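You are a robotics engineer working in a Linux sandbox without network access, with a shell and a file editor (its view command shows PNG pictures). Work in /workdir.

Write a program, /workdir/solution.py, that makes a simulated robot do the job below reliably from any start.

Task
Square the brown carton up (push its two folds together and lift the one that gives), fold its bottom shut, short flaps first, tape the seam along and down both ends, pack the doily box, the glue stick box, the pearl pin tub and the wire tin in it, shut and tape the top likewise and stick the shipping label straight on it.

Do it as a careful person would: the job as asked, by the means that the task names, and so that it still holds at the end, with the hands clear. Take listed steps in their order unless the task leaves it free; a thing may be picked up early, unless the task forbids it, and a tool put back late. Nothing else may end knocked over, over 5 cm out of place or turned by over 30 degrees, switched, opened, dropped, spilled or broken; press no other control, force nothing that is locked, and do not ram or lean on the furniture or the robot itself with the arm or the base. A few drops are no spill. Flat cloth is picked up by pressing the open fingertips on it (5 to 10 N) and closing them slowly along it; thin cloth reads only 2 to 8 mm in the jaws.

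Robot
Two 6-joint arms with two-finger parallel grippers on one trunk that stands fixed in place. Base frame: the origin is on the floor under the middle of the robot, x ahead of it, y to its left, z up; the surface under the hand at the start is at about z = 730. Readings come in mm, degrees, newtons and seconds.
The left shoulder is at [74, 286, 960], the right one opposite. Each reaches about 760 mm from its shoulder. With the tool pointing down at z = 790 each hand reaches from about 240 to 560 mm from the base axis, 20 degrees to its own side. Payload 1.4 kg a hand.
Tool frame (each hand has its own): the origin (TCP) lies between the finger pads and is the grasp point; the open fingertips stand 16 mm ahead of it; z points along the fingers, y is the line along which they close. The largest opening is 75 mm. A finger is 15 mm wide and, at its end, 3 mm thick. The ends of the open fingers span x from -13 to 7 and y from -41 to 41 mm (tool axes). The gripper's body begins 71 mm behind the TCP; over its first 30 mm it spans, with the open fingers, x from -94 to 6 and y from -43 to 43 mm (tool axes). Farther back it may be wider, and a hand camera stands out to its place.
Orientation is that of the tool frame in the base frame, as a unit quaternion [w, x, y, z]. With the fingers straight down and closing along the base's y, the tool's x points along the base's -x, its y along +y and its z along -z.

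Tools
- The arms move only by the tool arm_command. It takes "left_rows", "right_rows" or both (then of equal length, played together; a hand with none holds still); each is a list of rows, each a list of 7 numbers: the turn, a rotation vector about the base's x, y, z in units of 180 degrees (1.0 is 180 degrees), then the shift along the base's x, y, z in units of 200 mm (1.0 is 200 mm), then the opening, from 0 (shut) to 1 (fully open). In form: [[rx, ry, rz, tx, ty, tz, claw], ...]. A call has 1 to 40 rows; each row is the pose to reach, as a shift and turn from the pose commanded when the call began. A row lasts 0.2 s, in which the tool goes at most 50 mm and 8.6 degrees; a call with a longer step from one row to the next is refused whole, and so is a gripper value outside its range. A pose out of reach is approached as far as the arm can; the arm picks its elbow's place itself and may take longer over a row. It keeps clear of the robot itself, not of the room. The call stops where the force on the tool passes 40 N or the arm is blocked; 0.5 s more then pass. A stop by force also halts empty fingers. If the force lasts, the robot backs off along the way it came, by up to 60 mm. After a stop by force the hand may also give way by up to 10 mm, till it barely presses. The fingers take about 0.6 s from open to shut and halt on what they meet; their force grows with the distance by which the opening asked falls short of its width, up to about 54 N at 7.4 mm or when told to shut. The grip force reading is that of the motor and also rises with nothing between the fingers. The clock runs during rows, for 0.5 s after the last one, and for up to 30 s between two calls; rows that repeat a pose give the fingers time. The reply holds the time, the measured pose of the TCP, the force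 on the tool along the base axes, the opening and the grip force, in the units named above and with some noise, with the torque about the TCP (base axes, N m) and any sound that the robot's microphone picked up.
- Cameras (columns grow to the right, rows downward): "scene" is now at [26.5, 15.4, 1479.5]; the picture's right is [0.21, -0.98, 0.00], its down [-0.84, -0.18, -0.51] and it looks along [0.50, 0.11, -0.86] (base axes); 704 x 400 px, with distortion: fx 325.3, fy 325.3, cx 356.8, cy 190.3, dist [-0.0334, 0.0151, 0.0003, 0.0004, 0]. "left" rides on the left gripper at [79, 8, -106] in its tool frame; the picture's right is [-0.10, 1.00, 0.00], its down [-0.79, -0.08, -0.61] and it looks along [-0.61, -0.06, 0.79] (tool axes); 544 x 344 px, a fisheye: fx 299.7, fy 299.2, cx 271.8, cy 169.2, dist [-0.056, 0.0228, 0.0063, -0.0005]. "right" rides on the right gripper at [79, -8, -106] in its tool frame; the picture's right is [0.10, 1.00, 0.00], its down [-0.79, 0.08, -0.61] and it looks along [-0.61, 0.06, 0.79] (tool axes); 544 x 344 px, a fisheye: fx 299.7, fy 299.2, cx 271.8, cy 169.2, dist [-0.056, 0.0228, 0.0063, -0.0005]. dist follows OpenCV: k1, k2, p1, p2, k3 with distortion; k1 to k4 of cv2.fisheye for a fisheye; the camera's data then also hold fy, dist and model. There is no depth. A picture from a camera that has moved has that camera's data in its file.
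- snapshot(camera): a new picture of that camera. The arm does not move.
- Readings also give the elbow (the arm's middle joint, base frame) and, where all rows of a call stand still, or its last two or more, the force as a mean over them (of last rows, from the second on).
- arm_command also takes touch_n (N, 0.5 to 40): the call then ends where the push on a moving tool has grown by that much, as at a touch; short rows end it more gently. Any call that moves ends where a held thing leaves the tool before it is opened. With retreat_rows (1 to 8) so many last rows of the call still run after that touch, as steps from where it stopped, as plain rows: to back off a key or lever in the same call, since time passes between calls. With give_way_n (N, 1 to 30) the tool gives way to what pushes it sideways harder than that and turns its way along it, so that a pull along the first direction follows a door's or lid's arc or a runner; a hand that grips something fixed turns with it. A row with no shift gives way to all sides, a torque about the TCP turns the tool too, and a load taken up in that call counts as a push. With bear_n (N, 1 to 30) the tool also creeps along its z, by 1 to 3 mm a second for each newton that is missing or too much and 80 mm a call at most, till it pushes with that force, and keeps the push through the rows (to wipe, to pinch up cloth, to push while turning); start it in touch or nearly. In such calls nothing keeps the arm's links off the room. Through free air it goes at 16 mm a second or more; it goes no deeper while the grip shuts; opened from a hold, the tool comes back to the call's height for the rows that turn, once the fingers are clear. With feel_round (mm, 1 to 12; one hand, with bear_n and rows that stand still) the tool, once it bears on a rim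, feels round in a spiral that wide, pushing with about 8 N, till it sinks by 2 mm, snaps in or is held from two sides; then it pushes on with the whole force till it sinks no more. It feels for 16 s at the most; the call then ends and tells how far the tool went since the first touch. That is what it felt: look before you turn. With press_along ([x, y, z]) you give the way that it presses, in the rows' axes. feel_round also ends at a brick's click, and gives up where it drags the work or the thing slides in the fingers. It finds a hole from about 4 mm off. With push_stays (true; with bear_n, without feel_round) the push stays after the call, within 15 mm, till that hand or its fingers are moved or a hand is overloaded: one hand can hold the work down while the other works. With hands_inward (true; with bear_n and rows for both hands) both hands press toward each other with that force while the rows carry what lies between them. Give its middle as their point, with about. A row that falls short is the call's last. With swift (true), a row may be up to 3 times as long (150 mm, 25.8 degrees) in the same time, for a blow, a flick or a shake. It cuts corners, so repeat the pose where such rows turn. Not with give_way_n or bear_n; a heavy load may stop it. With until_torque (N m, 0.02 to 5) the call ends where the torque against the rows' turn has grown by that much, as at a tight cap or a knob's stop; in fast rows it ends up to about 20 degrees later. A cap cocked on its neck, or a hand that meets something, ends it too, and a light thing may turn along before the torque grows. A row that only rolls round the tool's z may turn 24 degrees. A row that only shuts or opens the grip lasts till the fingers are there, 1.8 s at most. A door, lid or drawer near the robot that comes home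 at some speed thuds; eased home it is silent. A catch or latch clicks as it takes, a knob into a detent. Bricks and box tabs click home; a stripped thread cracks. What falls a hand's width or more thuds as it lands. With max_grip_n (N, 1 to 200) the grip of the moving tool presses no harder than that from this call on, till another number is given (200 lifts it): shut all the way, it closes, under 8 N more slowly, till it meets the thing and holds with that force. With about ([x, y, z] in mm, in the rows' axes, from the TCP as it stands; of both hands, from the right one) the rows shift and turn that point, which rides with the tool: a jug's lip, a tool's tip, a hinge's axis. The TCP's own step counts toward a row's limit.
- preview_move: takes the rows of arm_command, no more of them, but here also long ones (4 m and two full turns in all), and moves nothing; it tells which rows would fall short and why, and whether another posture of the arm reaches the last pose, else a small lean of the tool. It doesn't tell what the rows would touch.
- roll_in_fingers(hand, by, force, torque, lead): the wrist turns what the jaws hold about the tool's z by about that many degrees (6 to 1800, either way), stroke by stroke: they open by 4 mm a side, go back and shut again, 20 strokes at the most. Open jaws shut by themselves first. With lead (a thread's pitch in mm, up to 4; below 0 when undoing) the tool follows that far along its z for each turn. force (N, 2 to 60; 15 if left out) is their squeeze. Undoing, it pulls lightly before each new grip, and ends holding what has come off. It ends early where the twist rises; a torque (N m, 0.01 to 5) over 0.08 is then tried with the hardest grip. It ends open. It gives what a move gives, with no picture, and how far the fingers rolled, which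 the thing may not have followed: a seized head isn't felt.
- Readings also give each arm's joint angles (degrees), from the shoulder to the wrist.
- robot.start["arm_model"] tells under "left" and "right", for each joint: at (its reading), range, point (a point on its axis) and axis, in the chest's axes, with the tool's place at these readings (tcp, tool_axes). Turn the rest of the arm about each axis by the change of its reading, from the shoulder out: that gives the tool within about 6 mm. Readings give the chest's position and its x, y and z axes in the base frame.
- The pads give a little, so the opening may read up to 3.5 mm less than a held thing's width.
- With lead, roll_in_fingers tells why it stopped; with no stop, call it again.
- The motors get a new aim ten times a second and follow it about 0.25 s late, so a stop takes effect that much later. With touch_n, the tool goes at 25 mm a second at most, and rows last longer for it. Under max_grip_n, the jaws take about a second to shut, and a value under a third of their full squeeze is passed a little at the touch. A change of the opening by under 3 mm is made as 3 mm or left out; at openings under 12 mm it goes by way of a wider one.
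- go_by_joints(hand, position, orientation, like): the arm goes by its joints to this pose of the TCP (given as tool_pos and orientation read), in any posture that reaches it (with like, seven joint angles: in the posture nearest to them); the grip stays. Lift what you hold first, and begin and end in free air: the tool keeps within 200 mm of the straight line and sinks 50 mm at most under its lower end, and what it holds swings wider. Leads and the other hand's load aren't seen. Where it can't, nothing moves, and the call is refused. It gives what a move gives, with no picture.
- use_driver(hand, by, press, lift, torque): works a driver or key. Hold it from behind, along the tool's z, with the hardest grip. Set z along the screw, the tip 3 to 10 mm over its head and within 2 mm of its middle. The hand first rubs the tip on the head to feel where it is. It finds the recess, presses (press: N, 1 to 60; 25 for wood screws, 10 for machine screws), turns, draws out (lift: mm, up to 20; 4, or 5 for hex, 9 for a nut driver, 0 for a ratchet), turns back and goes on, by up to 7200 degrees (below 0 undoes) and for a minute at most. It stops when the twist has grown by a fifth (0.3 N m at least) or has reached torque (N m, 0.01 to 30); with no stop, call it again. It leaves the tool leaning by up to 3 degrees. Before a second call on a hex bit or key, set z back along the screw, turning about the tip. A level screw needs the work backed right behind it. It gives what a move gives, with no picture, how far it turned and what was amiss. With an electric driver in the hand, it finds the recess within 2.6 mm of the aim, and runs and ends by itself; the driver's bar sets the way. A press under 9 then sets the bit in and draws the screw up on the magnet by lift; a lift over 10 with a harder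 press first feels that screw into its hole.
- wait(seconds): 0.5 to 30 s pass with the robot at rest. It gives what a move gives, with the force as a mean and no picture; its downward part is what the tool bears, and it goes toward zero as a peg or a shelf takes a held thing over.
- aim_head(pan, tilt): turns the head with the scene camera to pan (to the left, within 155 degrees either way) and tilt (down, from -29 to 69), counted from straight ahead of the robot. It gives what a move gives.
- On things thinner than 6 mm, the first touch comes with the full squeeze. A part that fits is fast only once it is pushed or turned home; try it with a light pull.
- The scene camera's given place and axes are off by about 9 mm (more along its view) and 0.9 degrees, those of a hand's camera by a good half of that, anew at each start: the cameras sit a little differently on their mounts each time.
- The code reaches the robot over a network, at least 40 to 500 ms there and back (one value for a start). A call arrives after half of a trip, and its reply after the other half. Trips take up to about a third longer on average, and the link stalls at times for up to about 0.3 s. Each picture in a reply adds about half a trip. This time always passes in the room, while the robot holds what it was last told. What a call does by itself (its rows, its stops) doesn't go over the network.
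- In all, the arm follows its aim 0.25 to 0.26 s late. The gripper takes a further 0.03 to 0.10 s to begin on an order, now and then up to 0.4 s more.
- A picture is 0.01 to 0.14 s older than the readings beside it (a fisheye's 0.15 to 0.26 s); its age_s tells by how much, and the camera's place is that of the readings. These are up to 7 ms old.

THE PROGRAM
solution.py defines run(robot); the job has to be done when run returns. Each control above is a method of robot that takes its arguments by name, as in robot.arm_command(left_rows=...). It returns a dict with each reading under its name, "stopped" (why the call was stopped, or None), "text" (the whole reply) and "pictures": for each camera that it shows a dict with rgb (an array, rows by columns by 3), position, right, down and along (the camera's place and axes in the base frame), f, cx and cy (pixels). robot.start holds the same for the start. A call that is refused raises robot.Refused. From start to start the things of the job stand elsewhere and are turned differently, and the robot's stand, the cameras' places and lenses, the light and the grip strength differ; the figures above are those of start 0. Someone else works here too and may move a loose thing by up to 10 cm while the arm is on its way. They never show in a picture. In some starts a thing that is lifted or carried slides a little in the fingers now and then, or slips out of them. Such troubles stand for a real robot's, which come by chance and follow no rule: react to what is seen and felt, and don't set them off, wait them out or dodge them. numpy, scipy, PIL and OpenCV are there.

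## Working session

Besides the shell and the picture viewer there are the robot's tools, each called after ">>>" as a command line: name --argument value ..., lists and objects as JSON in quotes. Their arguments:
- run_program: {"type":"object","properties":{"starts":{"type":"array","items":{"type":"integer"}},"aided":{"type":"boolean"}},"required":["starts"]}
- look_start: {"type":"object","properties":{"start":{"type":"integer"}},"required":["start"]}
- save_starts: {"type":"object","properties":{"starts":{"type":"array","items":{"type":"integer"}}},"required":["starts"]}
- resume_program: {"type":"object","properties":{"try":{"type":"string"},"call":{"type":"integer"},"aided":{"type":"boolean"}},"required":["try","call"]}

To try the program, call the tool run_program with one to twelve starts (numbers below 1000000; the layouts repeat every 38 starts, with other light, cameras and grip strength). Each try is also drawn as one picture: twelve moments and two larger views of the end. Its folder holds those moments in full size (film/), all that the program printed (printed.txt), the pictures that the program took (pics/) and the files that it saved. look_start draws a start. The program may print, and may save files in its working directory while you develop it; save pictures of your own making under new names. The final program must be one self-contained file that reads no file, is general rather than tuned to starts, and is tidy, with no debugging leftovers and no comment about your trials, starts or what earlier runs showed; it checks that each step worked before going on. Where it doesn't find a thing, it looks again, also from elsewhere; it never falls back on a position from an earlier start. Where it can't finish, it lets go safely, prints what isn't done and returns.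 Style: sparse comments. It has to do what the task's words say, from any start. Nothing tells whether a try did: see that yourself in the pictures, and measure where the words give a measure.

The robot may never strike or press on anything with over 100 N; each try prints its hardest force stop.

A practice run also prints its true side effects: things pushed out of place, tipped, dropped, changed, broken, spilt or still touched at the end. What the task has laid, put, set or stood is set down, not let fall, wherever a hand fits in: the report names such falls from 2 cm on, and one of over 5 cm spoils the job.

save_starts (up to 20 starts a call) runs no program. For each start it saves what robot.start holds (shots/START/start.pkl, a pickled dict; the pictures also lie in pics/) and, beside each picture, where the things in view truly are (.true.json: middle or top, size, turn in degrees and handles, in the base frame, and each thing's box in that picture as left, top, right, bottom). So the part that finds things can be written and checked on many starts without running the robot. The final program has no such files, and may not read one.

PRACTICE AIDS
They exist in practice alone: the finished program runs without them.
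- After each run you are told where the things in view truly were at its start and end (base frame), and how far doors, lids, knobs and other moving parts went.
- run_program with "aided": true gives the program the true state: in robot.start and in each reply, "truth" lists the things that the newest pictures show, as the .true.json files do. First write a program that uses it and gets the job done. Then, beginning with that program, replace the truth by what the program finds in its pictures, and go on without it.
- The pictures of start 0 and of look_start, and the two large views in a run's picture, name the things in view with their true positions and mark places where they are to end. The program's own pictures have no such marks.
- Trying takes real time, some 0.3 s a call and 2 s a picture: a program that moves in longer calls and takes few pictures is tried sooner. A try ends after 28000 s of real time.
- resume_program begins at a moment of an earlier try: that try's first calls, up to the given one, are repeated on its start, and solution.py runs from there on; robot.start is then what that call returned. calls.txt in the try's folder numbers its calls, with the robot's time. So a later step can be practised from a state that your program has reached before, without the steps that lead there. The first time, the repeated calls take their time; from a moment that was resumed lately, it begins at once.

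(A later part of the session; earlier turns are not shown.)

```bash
                    rig.follow({h: [rig.eased(h, p + Z * max(25, rig.aim[h][0][2] - p[2]), R), (p + Z * 25, R)]})
                    self.set_down(c, way, 25)
                self.held = None
                if self.hold and rig.opening('right') > 10:
                    rig.rise('right', 80)
                    self.park_gun()
                self.hold, rig.kin['right'].load = None, (0.0, 0 * Z)
                rig.follow({h: [(*rig.pose(h), min(75, rig.opening(h) + 12))] * 2 for h in HANDS}, max_grip_n=200)
                rig.follow({h: [(rig.aim[h][0] + Z * 30 - rig.aim[h][1][:, 2] * 25, rig.aim[h][1])] if rig.aim[h][0][2] < 990
                            else [rig.aim[h]] for h in HANDS}, step=12)
                return self.home()
            except Upset:
                continue

    def see(self, shape, expected, loose=()):
        """Fits a shape of the carton to a new picture; returns the fit, or None where it doesn't agree."""
        eyes = self.eyes
        view = eyes.look()
        found = eyes.carton(shape, [expected], loose, view)
        if found[4] < 0.6:
            c, yaw, skew = expected
            middle = corners(shape(*expected, *[loose][:len(loose) > 0])).mean(0)
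            blobs = [at for at, _ in view.blobs('card', middle[2] - TABLE, 1500) if eyes.on_table(at)]
            guesses = [(c + (at - middle) * [1, 1, 0], yaw + more, skew) for at in blobs for more in (-30, 0, 30)]
            found = eyes.carton(shape, [expected, *guesses], loose, view)
        if found[4] < 0.45:
            return None
        self.carton = found[:3]
        return found

    def standing(self, level, flaps, goal=None):
        """Where the upright carton is; it is brought to the goal first if it stands far from that."""
        for _ in range(3):
            found = self.see(lambda c, yaw, skew, flaps: upright(c, yaw, skew, level, flaps), self.carton, flaps)
            if not found:
                raise Stuck("the carton doesn't stand as it should")
            c, yaw, skew = self.carton
            self.eyes.places[CARTON] = c, yaw
            if goal is None or (apart((c, yaw), (goal, YAW)) < vec(28, 9)).all():
                return found
            up = Z * (level - 40)
            self.carry(c + up, yaw, goal + up, check=lambda: self.eyes.expect(lambda *at: upright(*at, level, flaps), c, yaw, skew))
            self.carton = goal, YAW, skew
            self.home()
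        raise Upset("the carton can't be brought to its place")

    def make_way(self, zone, later):
        """Moves the items that lie in the zone to places outside it and outside those that are needed later."""
        view = self.eyes.look()
        for name in SIZE:
            self.eyes.note(view, name)
        for name in sorted(SIZE, key=lambda name: abs(self.eyes.places[name][0][1]), reverse=True):
            if gaps(footprint(prisms(name, *self.eyes.places[name])), zone).min() < 10:
                self.relocate(name, np.vstack([zone, later]))

    def get_ready(self):
        eyes = self.eyes
        self.home()
        eyes.survey([FLAT])
        eyes.calibrate()
        eyes.survey([FLAT, GUN, LABEL, *SIZE])
        self.gun_home = eyes.places[GUN]
        self.carton = *eyes.places[FLAT], 2.0

    def squaring_place(self):
        """Near the usual one, with room for the hands beside what must stay where it is."""
        fixed = footprint(self.eyes.blocks(FLAT, *SIZE))
        spots = [(SQUARING[0] + vec(x, y, 0), SQUARING[1] + more) for x in (0, -12, 12) for y in range(0, 121, 10) for more in (0, -6, 6)]
        return max(spots, key=lambda at: 4 * min(gaps(fixed, squaring_zone(*at, 58)).min(), 14) - np.dot(apart(at, SQUARING), (0.3, 1)))

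    def square(self):
        eyes = self.eyes
        for _ in range(5):
            if not self.see(lying, self.carton):
                raise Stuck("the carton doesn't lie as it should")
            c, yaw, skew = self.carton
            eyes.places[FLAT] = c, yaw
            if skew > 55:
                return
            goal = self.squaring_place()
            if (apart((c, yaw), goal) < vec(16, 6)).all():
                self.square_up(c, yaw)
                self.carton = c, yaw, 80.0
            else:
                way = [prisms(FLAT, c + (goal[0] - c) * t, yaw + (goal[1] - yaw) * t) for t in (0.25, 0.5, 0.75)]
                self.make_way(np.vstack([*way, squaring_zone(*goal, 35), prisms(CARTON, BENCH, YAW)]), turning_zone(35))
                self.slide_flat(c, yaw, *goal)
                self.carton = *goal, 2.0
            self.home()
        raise Stuck("the carton can't be squared up")

    def stand(self):
        self.eyes.places.pop(FLAT, None)
        if self.see(lying, self.carton):
            self.stand_up(*self.carton)
            self.home()
        self.carton = BENCH, YAW, 85.0
        self.standing(TALL, OPEN)

    def shut_flaps(self, level, goal):
        self.shut(*self.standing(level, OPEN, goal)[:3], level)
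        self.home()
        self.carton = *self.carton[:2], 90.0
        self.standing(level, SPRUNG)

    def turn_gun(self):
        """The gun is used with the hand the other way round, which the wrist only reaches once it is turned."""
        self.eyes.survey([GUN])
        self.gun_park = self.parking()
        self.make_way(np.vstack([prisms(GUN, *self.gun_park), turning_zone(35)]), prisms(GUN, *self.eyes.places[GUN]))
        self.take_gun(FRONT_GRIP)
        self.lay_gun(self.gun_park)
        self.home()

    def park_gun(self):
        p, R = gun_grip(self.gun_park, self.hold)
        self.rig.move('right', *self.rig.eased('right', p + Z * 200, R, 6), carrying=True)
        self.lay_gun(self.gun_park)

    def tape_seam(self, level, goal):
        c, yaw = self.standing(level, SPRUNG, goal)[:2]
        self.eyes.find(GUN)
        self.take_gun(BACK_GRIP)
        self.tape(c, yaw, level)
        self.home('left')
        self.park_gun()
        self.home()
        self.taped(*self.standing(level, SHUT)[:2], level)

    def turn_over(self):
        eyes = self.eyes
        c, yaw, skew = self.standing(TALL, SHUT)[:3]
        self.tip(c, yaw, HALFWAY, TALL + BOARD / 2 - AXLE, WIDTH / 2 + BOARD,
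                 lambda: eyes.expect(lambda *at: upright(*at, TALL, SHUT), c, yaw, skew))
        self.home()
        offset = AXLE - (HEIGHT + BOARD) / 2
        if not self.see(tipped, (HALFWAY + heading(YAW + 90) * offset, YAW, 90.0)):
            raise Stuck("the carton doesn't lie on its side")
        c, yaw, skew = self.carton
        self.tip(c - heading(yaw + 90) * offset, yaw, PACKING, WIDTH / 2 + BOARD, AXLE, lambda: eyes.expect(tipped, c, yaw, skew))
        self.home()
        self.carton = PACKING, YAW, 90.0
        self.standing(LOW, OPEN)

    def pack(self, name):
        eyes = self.eyes
        c, yaw, skew = self.standing(LOW, OPEN, PACKING)[:3]
        for _ in range(3):
            eyes.survey([name])
            if ways := self.grasps(name, *eyes.places[name], UPRIGHT):
                break
            self.relocate(name, prisms(CARTON, c, yaw))
        else:
            raise Stuck(f"the {name} can't be taken from above")
        self.take(name, *ways[0])
        self.stow(c, yaw, lambda: eyes.expect(lambda *at: upright(*at, LOW, OPEN), c, yaw, skew))
        packed = self.packed(name, c, yaw)
        self.home()
        if not packed:
            raise Upset(f"the {name} isn't in the carton")
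        del eyes.places[name]

    def return_gun(self):
        self.eyes.find(GUN)
        self.take_gun(FRONT_GRIP)
        self.lay_gun(self.gun_home)
        self.home()
        if (apart(self.eyes.find(GUN), self.gun_home) > vec(25, 12)).any():
            raise Upset("the tape gun isn't back at its place")

    def label(self):
        c, yaw = self.standing(LOW, SHUT, FINISH)[:2]
        self.eyes.find(LABEL)
        self.lay_label(c, yaw, self.take_label())
        self.home()
        self.label_seen(*self.standing(LOW, SHUT)[:2])

    def steps(self):
        return [('finding the things', self.get_ready),
                ('squaring the carton up', self.square),
                ('standing the carton up', self.stand),
                ('folding the bottom shut', self.shut_flaps, TALL, BENCH),
                ('getting the tape gun ready', self.turn_gun),
                ('taping the bottom', self.tape_seam, TALL, BENCH),
                ('turning the carton over', self.turn_over),
                *((f'packing the {name}', self.pack, name) for name in BED),
                ('folding the top shut', self.shut_flaps, LOW, FINISH),
                ('taping the top', self.tape_seam, LOW, FINISH),
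                ('putting the tape gun back', self.return_gun),
                ('sticking the label on', self.label)]


def run(robot):
    job = Job(Rig(robot))
    steps = job.steps()
    for k, (_, *step) in enumerate(steps):
        try:
            job.attempt(*step)
        except (Stuck, robot.Refused) as reason:
            job.withdraw()
            print(f'Stopped: {reason}. Not done:', ', '.join(step[0] for step in steps[k:]))
            return
    print('The carton is packed, taped and labelled.')
E
python3 - <<'E'
p='/workdir/dev/eyes.py'; s=open(p).read()
s+='''
    def expect(self, shape, c, yaw, skew, slack=12):
        """Checks, with the hands already near, that the carton is still at its place."""
        view = self.look()
        x = view.match(lambda x: [('card', corners(shape(*place(x), skew)))], [vec(*c[:2], yaw)], (6, 6, 3),
                       lambda x: 2 * np.hypot(*(x[:2] - c[:2])) + 2 * abs(x[2] - yaw))
        if (apart(place(x), (c, yaw)) > vec(slack, slack / 1.5)).any():
            raise Upset('the carton has moved')
        return x
'''
s=s.replace("    return np.linalg.norm((a[0] - b[0])[:2]), abs(wrap(a[1] - b[1], period))","    return vec(np.linalg.norm((a[0] - b[0])[:2]), abs(wrap(a[1] - b[1], period)))")
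open(p,'w').write(s)
p='/workdir/dev/pack.py'; s=open(p).read()
s=s.replace("""        self.held = name, R.T @ (seen + Z * SIZE[name][2] / 2 - p) * [1, 0, 1], R.T @ turn(Z, bearing(R[:, 1]) - 90)
""","""        self.eyes.places[name] = seen, bearing(R[:, 1]) - 90
        self.held = name, R.T @ (seen + Z * SIZE[name][2] / 2 - p) * [1, 0, 1], R.T @ turn(Z, self.eyes.places[name][1])
""")
s=s.replace("self.set_down(*spot or (c, bearing(ways[0][1][:, 1]) - 90, 25))","self.set_down(*spot or (*eyes.places[name], 25))")
open(p,'w').write(s)
p='/workdir/dev/main.py'; s=open(p).read()
s=s.replace("""                    h, c = HAND_FOR[self.held[0]], self.eyes.places[self.held[0]][0]
                    way = self.held_way
""","""                    h, (c, way) = HAND_FOR[self.held[0]], self.eyes.places[self.held[0]]
""")
open(p,'w').write(s)
p='/workdir/dev/shapes.py'; s=open(p).read()
s=s.replace("""        if colour == 'teal':
            return -red * lit, 0.3
""","""        if colour == 'teal':
            return -red * lit, 0.3
        if colour == 'paper':
            return np.clip(0.62 - red + blue, 0, 0.3) * ~self.dark * (self.light > 0.8 * self.level), 0.3
""")
open(p,'w').write(s)
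E
```

```text
(no output)
```

```bash
cd /workdir; ls; wc -l dev/*.py; cat dev/core.py dev/room.py
```

```text
dev
old
pics
runs
shots
solution.py
start0
tmp
   383 dev/core.py
   192 dev/dbg.py
   183 dev/eyes.py
    16 dev/hm.py
   282 dev/job.py
   230 dev/main.py
    23 dev/montage.py
    24 dev/overlay.py
   241 dev/pack.py
    74 dev/room.py
   205 dev/shapes.py
    15 dev/t_kin.py
     6 dev/t_views.py
   144 dev/tape.py
    31 dev/truecam.py
   138 dev/vision.py
  2187 total
import math
import re
import numpy as np
import cv2
from scipy.spatial.transform import Rotation as Rot

TABLE = 730.0
X, Y, Z = np.eye(3)
HANDS = ('left', 'right')
STIFFNESS = np.array([270.0, 310, 270, 15.5, 12.2, 9.3])  # N m per radian
FLEX = np.array([0, 0.12, 0.05, 0.5, 0.75, 1.0])  # degrees per N m that the motors don't read
WORKPLACE = np.array([380.0, -50, TABLE])


class Upset(Exception):
    """A step went otherwise than planned and may be tried again."""


class Stuck(Exception):
    """The job can't go on."""


def vec(*a):
    return np.array(a, float)


def unit(v):
    return np.asarray(v, float) / np.linalg.norm(v)


def cross(a, b):
    return vec(a[1] * b[2] - a[2] * b[1], a[2] * b[0] - a[0] * b[2], a[0] * b[1] - a[1] * b[0])


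def turn(axis, deg):
    return spin(unit(axis) * deg)


def rotvec(R):
    return Rot.from_matrix(R).as_rotvec()


def angle(R):
    return math.degrees(np.linalg.norm(rotvec(R)))


def spin(degrees):
    return cv2.Rodrigues(np.radians(degrees))[0]


def heading(deg):
    return vec(math.cos(math.radians(deg)), math.sin(math.radians(deg)), 0)


def bearing(v):
    return math.degrees(math.atan2(v[1], v[0]))


def wrap(deg, period=360.0):
    return (deg + period / 2) % period - period / 2


def frame(z, y):
    """Tool axes with the fingers along z, closing as nearly as possible along y."""
    z = unit(z)
    y = unit(y - z * np.dot(y, z))
    return np.column_stack([cross(y, z), y, z])


def down(yaw=0.0, pitch=0.0, roll=0.0):
    """Fingers down, swung forward by pitch and to the left by roll, the whole turned by yaw."""
    return turn(Z, yaw) @ turn(Y, -pitch) @ turn(X, roll) @ np.diag([-1.0, 1.0, -1.0])


class Kinematics:
    """Closed-form joint angles of one arm, with the lengths taken from the robot's arm model."""

    def __init__(self, model, chest):
        pt = np.array(model['point']) + chest
        ax = np.array(model['axis'])
        tool = np.array(model['tool_axes'])
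        self.sign = np.sign(ax[0][2])
        self.base = vec(pt[0][0], pt[0][1], pt[1][2])
        self.lead = np.linalg.norm((pt[1] - self.base)[:2])
        self.upper = np.linalg.norm(pt[3] - pt[1])
        self.fore = np.linalg.norm(pt[4] - pt[3])
        wrist = pt[6] + ax[6] * np.dot(pt[5] - pt[6], ax[6])
        self.link = np.linalg.norm(wrist - pt[4])
        self.wrist = tool @ (wrist - np.array(model['tcp']) - chest)
        used = [0, 1, 3, 4, 5, 6]
        self.range = np.array(model['range'])[used]
        self.zero = np.zeros(6)
        self.zero = np.array(model['at'])[used] - self.solve(np.array(model['tcp']) + chest, tool.T)[0]
        self.error = np.zeros(12)  # joint offsets, then shift and turn of the arm's base
        self.load = 0.0, np.zeros(3)  # weight in the hand, and its place in the tool's frame

    def solve(self, p, R):
        """Joint angles and the places of shoulder, elbow, wrist pitch and wrist yaw; None if out of reach."""
        w = p + R @ self.wrist
        e = unit((w - self.base) * [1, 1, 0])
        n = cross(Z, e)
        z = R[:, 2]
        d = unit(z - n * np.dot(z, n))
        j4 = w - self.link * d
        s = self.base + self.lead * e
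        r, h = np.dot(j4 - s, e), j4[2] - s[2]
        span = math.hypot(r, h)
        if not abs(self.upper - self.fore) + 1 < span < self.upper + self.fore:
            return None, None
        up = math.atan2(h, r) + math.acos((self.upper ** 2 + span ** 2 - self.fore ** 2) / (2 * self.upper * span))
        elbow = s + self.upper * (math.cos(up) * e + math.sin(up) * Z)
        fore = math.atan2(j4[2] - elbow[2], np.dot(j4 - elbow, e))
        dip = math.atan2(d[2], np.dot(d, e))
        a5 = cross(d, n)
        q = np.degrees([self.sign * math.atan2(e[1], e[0]), -up, up - fore, fore - dip,
                        -self.sign * math.asin(np.dot(z, n)),
                        -self.sign * math.atan2(np.dot(a5, R[:, 1]), np.dot(a5, R[:, 0]))])
        return wrap(q + self.zero), np.array([s, elbow, j4, w])

    def forward(self, q):
        """Tool pose at these joint angles, with each joint's axis and a point on it."""
        q = q - self.zero
        e = heading(self.sign * q[0])
        n = cross(Z, e)
        s = self.base + self.lead * e
        elbow = s + self.upper * turn(n, q[1]) @ e
        j4 = elbow + self.fore * turn(n, q[1] + q[2]) @ e
        d = turn(n, q[1] + q[2] + q[3]) @ e
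        w = j4 + self.link * d
        a5 = cross(d, n)
        z = turn(a5, -self.sign * q[4]) @ d
        x = turn(z, self.sign * q[5]) @ a5
        R = np.column_stack([x, cross(z, x), z])
        axes = np.array([self.sign * Z, n, n, n, -self.sign * a5, self.sign * z])
        return w - R @ self.wrist, R, axes, np.array([self.base, s, elbow, j4, w, w])

    def levers(self, q, at):
        """Motion of a point on the tool for each joint's turn (mm per radian)."""
        _, _, axes, points = self.forward(q)
        return np.cross(axes, at - points)

    def torque(self, q, weight, at):
        p, R = self.forward(q)[:2]
        return self.levers(q, p + R @ at) @ Z * -weight / 1000

    def droop(self, q):
        return FLEX * (self.torque(q, 8.0, vec(-25, 0, -95)) + self.torque(q, *self.load))

    def true(self, p, R, error=None):
        """Where the tool is when the motors read this pose."""
        error = self.error if error is None else error
        q = self.solve(p, R)[0]
        if q is not None:
            p, R = self.forward(q + self.droop(q) + error[:6])[:2]
        T = spin(error[9:])
        return WORKPLACE + T @ (p - WORKPLACE) + error[6:9], T @ R

    def read(self, p, R):
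        """What the motors have to be told for the tool to come to this pose."""
        T = spin(self.error[9:]).T
        p, R = WORKPLACE + T @ (p - WORKPLACE - self.error[6:9]), T @ R
        q = self.solve(p, R)[0]
        if q is None:
            return p, R
        q = q - self.error[:6]
        return self.forward(q - self.droop(q) - np.degrees(self.torque(q, *self.load) / STIFFNESS))[:2]

    def pressing(self, p, R, force, at=None):
        """The pose to command so that the soft joints push with this force while the tool is at (p, R)."""
        q = self.solve(p, R)[0]
        if q is None:
            return p, R
        torque = self.levers(q, p if at is None else at) @ force / 1000
        return self.forward(q + np.degrees(torque / STIFFNESS) + FLEX * torque)[:2]

    def margin(self, p, R):
        """Degrees left to the nearest joint stop (negative: not reachable)."""
        q = self.solve(*self.read(p, R))[0]
        if q is None:
            return -99.0
        return float(np.minimum(q - self.range[:, 0], self.range[:, 1] - q).min())


class Camera:
    """A picture with its lens and its pose (columns of R: right, down, along)."""

    def __init__(self, pic, name=None):
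        self.name = name
        self.rgb = np.asarray(pic['rgb'])
        self.p = np.array(pic['position'], float)
        self.R = Rot.from_matrix(np.column_stack([pic['right'], pic['down'], pic['along']])).as_matrix()
        self.given = self.p, self.R
        self.K = np.array([[pic['f'], 0, pic['cx']], [0, pic.get('fy', pic['f']), pic['cy']], [0, 0, 1.0]])
        self.dist = np.array(pic.get('dist', np.zeros(5)), float)
        self.fisheye = pic.get('model') == 'fisheye'

    def project(self, pts):
        pts = np.asarray(pts, float)
        c = (pts.reshape(-1, 3) - self.p) @ self.R
        k = self.dist
        if self.fisheye:
            r = np.hypot(c[:, 0], c[:, 1]) + 1e-9
            t = np.minimum(np.arctan2(r, c[:, 2]), 1.5)
            xy = c[:, :2] * (t * np.polyval([k[3], k[2], k[1], k[0], 1], t * t) / r)[:, None]
        else:
            x, y = (c[:, :2] / np.maximum(c[:, 2:], 1.0)).T
            s = x * x + y * y
            g = 1 + k[0] * s + k[1] * s * s + k[4] * s ** 3
            xy = np.column_stack([x * g + 2 * k[2] * x * y + k[3] * (s + 2 * x * x),
                                  y * g + k[2] * (s + 2 * y * y) + 2 * k[3] * x * y])
        return (xy * self.K.diagonal()[:2] + self.K[:2, 2]).reshape(pts.shape[:-1] + (2,))

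    def rays(self, px):
        px = np.asarray(px, float)
        if self.fisheye:
            xy = (px.reshape(-1, 2) - self.K[:2, 2]) / self.K.diagonal()[:2]
            r = np.linalg.norm(xy, axis=1) + 1e-9
            t = r.copy()
            for _ in range(12):
                t = r / np.polyval([*self.dist[3::-1], 1], t * t)
            d = np.column_stack([xy * (np.sin(t) / r)[:, None], np.cos(t)])
        else:
            xy = cv2.undistortPoints(px.reshape(-1, 1, 2), self.K, self.dist).reshape(-1, 2)
            d = np.column_stack([xy, np.ones(len(xy))])
            d /= np.linalg.norm(d, axis=1)[:, None]
        return (d @ self.R.T).reshape(px.shape[:-1] + (3,))

    def on_plane(self, px, z):
        d = self.rays(px)
        return self.p + d * ((z - self.p[2]) / d[..., 2])[..., None]


def blend(a, b, t):
    return a[0] + (b[0] - a[0]) * t, Rot.from_rotvec(rotvec(b[1] @ a[1].T) * t).as_matrix() @ a[1]


def nearest(path, pose):
    """The pose on a path that is closest to the given one."""
    poses = [blend(a, b, t) for a, b in zip(path, path[1:]) for t in np.linspace(0, 1, 21)]
    return min(poses, key=lambda q: np.sum((q[0] - pose[0]) ** 2) + angle(q[1] @ pose[1].T) ** 2)


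class Rig:
    """Both arms, driven by absolute poses (p, R) with the opening in mm."""

    def __init__(self, robot):
        self.robot = robot
        self.state = robot.start
        chest = np.array(robot.start['chest position'])
        self.kin = {h: Kinematics(robot.start['arm_model'][h], chest) for h in HANDS}
        self.order = {h: self.reading(h) for h in HANDS}
        self.aim = {h: self.pose(h) for h in HANDS}
        self.jaws = {h: 75.0 if self.opening(h) > 70 else self.opening(h) for h in HANDS}
        self.lens_error = {name: np.zeros(6) for name in ('scene', *HANDS)}
        self.mount = {}
        for h in HANDS:
            cam, (p, R) = Camera(robot.start['pictures'][h], h), self.reading(h)
            self.mount[h] = R.T @ (cam.p - p), R.T @ cam.R

    def reading(self, h):
        w, x, y, z = self.state[h + '_orientation']
        return np.array(self.state[h + '_tool_pos']), Rot.from_quat([x, y, z, w]).as_matrix()

    def pose(self, h):
        return self.kin[h].true(*self.reading(h))

    def opening(self, h):
        return self.state[h + '_opening']

    def force(self, h):
        return np.array(self.state.get(h + '_mean force', self.state[h + '_ft_force']))

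    def snap(self, name):
        if name in HANDS:
            self.wait(0.5)
        cam = Camera(self.robot.snapshot(camera=name)['pictures'][name], name)
        cam.p, cam.R = self.viewpoint(cam, self.lens_error[name])
        return cam

    def viewpoint(self, cam, lens_error, arm_error=None):
        """Where a picture was truly taken from."""
        p, R = cam.given
        if cam.name in HANDS:
            at, turned = self.mount[cam.name]
            p, R = self.kin[cam.name].true(p - R @ turned.T @ at, R @ turned.T, arm_error)
            p, R = p + R @ at, R @ turned
        return p + R @ lens_error[:3], R @ spin(lens_error[3:])

    def wait(self, seconds):
        self.state = self.robot.wait(seconds=seconds)

    def play(self, tracks, carrying=False, **options):
        """tracks: hand -> one (p, R, opening) a row. Returns whether it ended at a touch that was asked for."""
        count = len(next(iter(tracks.values())))
        first = stops = 0
        while first < count:
            rows, orders = {}, {}
            for h, track in tracks.items():
                p0, R0 = last = self.order[h]
                orders[h] = []
                for p, R, jaws in track[first:first + 40]:
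                    goal = self.kin[h].read(p, R)
                    size = max(np.linalg.norm(goal[0] - last[0]) / 49.5, angle(goal[1] @ last[1].T) / 8.5)
                    last = blend(last, goal, 1 / size) if size > 1 else goal
                    orders[h].append((*last, jaws))
                rows[h + '_rows'] = [[*map(float, rotvec(R @ R0.T) / math.pi), *map(float, (p - p0) / 200),
                                      float(np.clip(jaws / 75, 0, 1))] for p, R, jaws in orders[h]]
            self.state = self.robot.arm_command(**rows, **options)
            why = self.state['stopped']
            row = re.search(r'row (\d+)', why or '')
            played = min(int(row[1]), 40) if row else 40
            for h, track in tracks.items():
                done = [(*self.aim[h], self.jaws[h])] + track[first:first + played]
                told = [self.order[h]] + orders[h][:played]
                self.aim[h], self.jaws[h], self.order[h] = done[-1][:2], done[-1][2], told[-1][:2]
                if any(key.startswith(h + ' hand out of reach') for key in self.state):
                    self.aim[h], self.order[h] = self.pose(h), self.reading(h)
                    why = why or 'out of reach'
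                elif why and 'now the measured one' in why and (h + ' hand' in why or len(tracks) == 1):
                    self.aim[h], self.order[h] = self.pose(h), self.reading(h)
                elif why:
                    self.aim[h], self.order[h] = nearest(done[-4:], self.pose(h)), nearest(told[-4:], self.reading(h))
            if not why:
                first += 40
            elif 'as much as was asked' in why:
                return True
            elif 'held thing left' in why and not carrying and stops < 6:
                rest = {h: track[min(first + played, count) - 1:] for h, track in tracks.items()}
                lead = self.rows_to({h: track[:1] for h, track in rest.items()}, 20.0, 6.0)
                tracks = {h: lead[h] + rest[h][1:] for h in rest}
                first, count, stops = 0, len(next(iter(tracks.values()))), stops + 1
            else:
                raise Upset(why)
        return False

    def rows_to(self, paths, step, spin):
        tracks = {h: [] for h in paths}
        last = {h: (*self.aim[h], self.jaws[h]) for h in paths}
        for points in zip(*paths.values()):
            goal = {h: (np.array(w[0], float), w[1], w[2] if len(w) > 2 else last[h][2]) for h, w in zip(paths, points)}
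            n = max(max(np.linalg.norm(goal[h][0] - last[h][0]) / step, angle(goal[h][1] @ last[h][1].T) / spin)
                    for h in paths)
            n = max(1, math.ceil(n - 1e-6))
            for h in paths:
                tracks[h] += [(*blend(last[h], goal[h], k / n), last[h][2] + (goal[h][2] - last[h][2]) * k / n)
                              for k in range(1, n + 1)]
            last = goal
        return tracks

    def follow(self, paths, step=30.0, spin=7.0, **options):
        """paths: hand -> waypoints (p, R[, opening]); the hands pass their waypoints together."""
        return self.play(self.rows_to(paths, step, spin), **options)

    def move(self, h, p=None, R=None, jaws=None, **options):
        goal = (self.aim[h][0] if p is None else p, self.aim[h][1] if R is None else R,
                self.jaws[h] if jaws is None else jaws)
        return self.follow({h: [goal]}, **options)

    def eased(self, h, p, R, margin=14):
        """The pose, with the fingers swung away from the shoulder as far as the joints need it."""
        kin = self.kin[h]
        out = unit((p - kin.base) * [1, 1, 0])
        for back in range(0, 200, 15):
            at = p - out * back
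            best = max((turn(cross(out, Z), deg) @ R for deg in range(0, 46, 5)), key=lambda R: min(kin.margin(at, R), margin))
            if kin.margin(at, best) > 2:
                return at, best
        return p, R

    def rise(self, h, height, aside=(0, 0, 0), **options):
        """Straight up at first, then eased."""
        p, R = self.aim[h]
        return self.follow({h: [(p + Z * min(height, 30), R), self.eased(h, p + Z * height + aside, R)]}, **options)

    def shift(self, h, by, **options):
        return self.move(h, self.aim[h][0] + by, **options)

    def lag(self, h):
        """What to add to a goal so that the joints' friction leaves the tool on it."""
        return np.clip(self.aim[h][0] - self.pose(h)[0], -10, 10) * 0.7

    def grip(self, h, jaws, force=200):
        return self.play({h: [(*self.aim[h], jaws)] * 2}, max_grip_n=force)
from core import *

LENGTH, WIDTH, HEIGHT, FLAP, BOARD = 200.0, 140.0, 91.0, 70.5, 3.5
SHORT_HEIGHT, FLOOR = 84.0, 7.0
TALL, LOW = 161.5, 92.75  # the upper long hinges, with the lower flaps open and shut
DOILIES, GLUE, TUB, TIN = 'doily box', 'glue stick box', 'pearl pin tub', 'wire tin'
GUN, LABEL, POSTER = 'tape gun', 'shipping label', 'poster'
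FLAT, TUBE, CARTON = 'flat carton', 'lying carton', 'carton'
SIZE = {DOILIES: (105, 54, 32), GLUE: (108, 40, 22), TUB: (52, 52, 35), TIN: (51, 51, 26)}
ROUND = (TUB, TIN)

# Upright prisms in each thing's own frame: middle x and y, turn, length, width, corner radius, height.
SHAPE = {name: [(0, 0, 0, l, w, w / 2 * (name in ROUND), h)] for name, (l, w, h) in SIZE.items()}
SHAPE[GUN] = [(-89, -17, 0, 128, 24, 0, 48), (36.5, 10, 0, 105, 105, 52, 58), (110, -33, -30, 96, 40, 10, 56)]
SHAPE[LABEL] = [(0, 26, 0, 120, 118, 0, 75), (0, 0, 0, 76, 114, 0, 76)]
SHAPE[FLAT] = [(70, 0, 0, 347, 232, 0, 10)]
SHAPE[TUBE] = [(10, 0, 0, 230, 232, 0, 147)]
SHAPE[CARTON] = [(0, 0, 0, 207, 147, 0, 165)]
SHAPE[POSTER] = [(25 + 40 * k, 0, 0, 50, 420, 0, 70 + 70 * k) for k in range(4)]


def axes(yaw):
    return heading(yaw), heading(yaw + 90)


def tilted(a, b, deg):
    return a * math.cos(math.radians(deg)) + b * math.sin(math.radians(deg))


def prisms(name, c, yaw):
    out = np.array(SHAPE[name], float)
    out[:, :2] = c[:2] + out[:, :2] @ turn(Z, yaw)[:2, :2].T
    out[:, 2] += yaw
    return out


def gaps(points, blocks):
    """Distance of each point from the nearest prism."""
    x, y = (points[..., None, :2] - blocks[:, :2]).T
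    cos, sin = (f(np.radians(blocks[:, 2])) for f in (np.cos, np.sin))
    a = np.abs(x.T * cos + y.T * sin) - blocks[:, 3] / 2 + blocks[:, 5]
    b = np.abs(y.T * cos - x.T * sin) - blocks[:, 4] / 2 + blocks[:, 5]
    aside = np.hypot(np.maximum(a, 0), np.maximum(b, 0)) + np.minimum(np.maximum(a, b), 0) - blocks[:, 5]
    return np.maximum(aside, points[..., 2:] - TABLE - blocks[:, 6]).min(-1)


def footprint(blocks, spacing=20):
    """Points on the table that cover the prisms."""
    out = []
    for x, y, yaw, length, width, radius, _ in blocks:
        a, b = np.meshgrid(*(np.linspace(-s / 2, s / 2, int(s / spacing) + 2) for s in (length, width)))
        u, v = axes(yaw)
        pts = vec(x, y, TABLE) + a.reshape(-1, 1) * u + b.reshape(-1, 1) * v
        out.append(pts[gaps(pts, np.array([[x, y, yaw, length, width, radius, 1]])) < 4])
    return np.vstack(out)


def hand_balls(jaws):
    """The hand as spheres (x, y, z, radius) in the tool's frame; the fingertips come first."""
    finger = ((5.5, 14.5, 1.5), (-6.5, 14.5, 1.5), (3, 0, 4), (-20, 0, 4), (0, -22, 7), (-38, -22, 7),
              (-4, -48, 11), (-45, -48, 11), (-84, -52, 11))
    balls = [(x, s * (jaws / 2 + r), z, r) for x, z, r in finger for s in (-1, 1)]
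    balls += [(x, y, -71, 11) for x in (-84, -44, -4) for y in (-33, 0, 33)]
    balls += [(79, 0, -119, 17), (40, 0, -117, 8)] + [(-44, 0, z, 34) for z in (-120, -165, -210)]
    return np.array(balls, float)


def clearance(p, R, jaws, blocks):
    """Room between the hand and the prisms, the robot's own stand and (but for the fingertips) the table."""
    balls = hand_balls(jaws)
    at = p + balls[:, :3] @ R.T
    room = np.minimum(gaps(at, blocks), np.maximum(at[:, 0] - 160, at[:, 2] - 862))
    room[8:] = np.minimum(room[8:], at[8:, 2] - TABLE)
    return float((room - balls[:, 3]).min())
```

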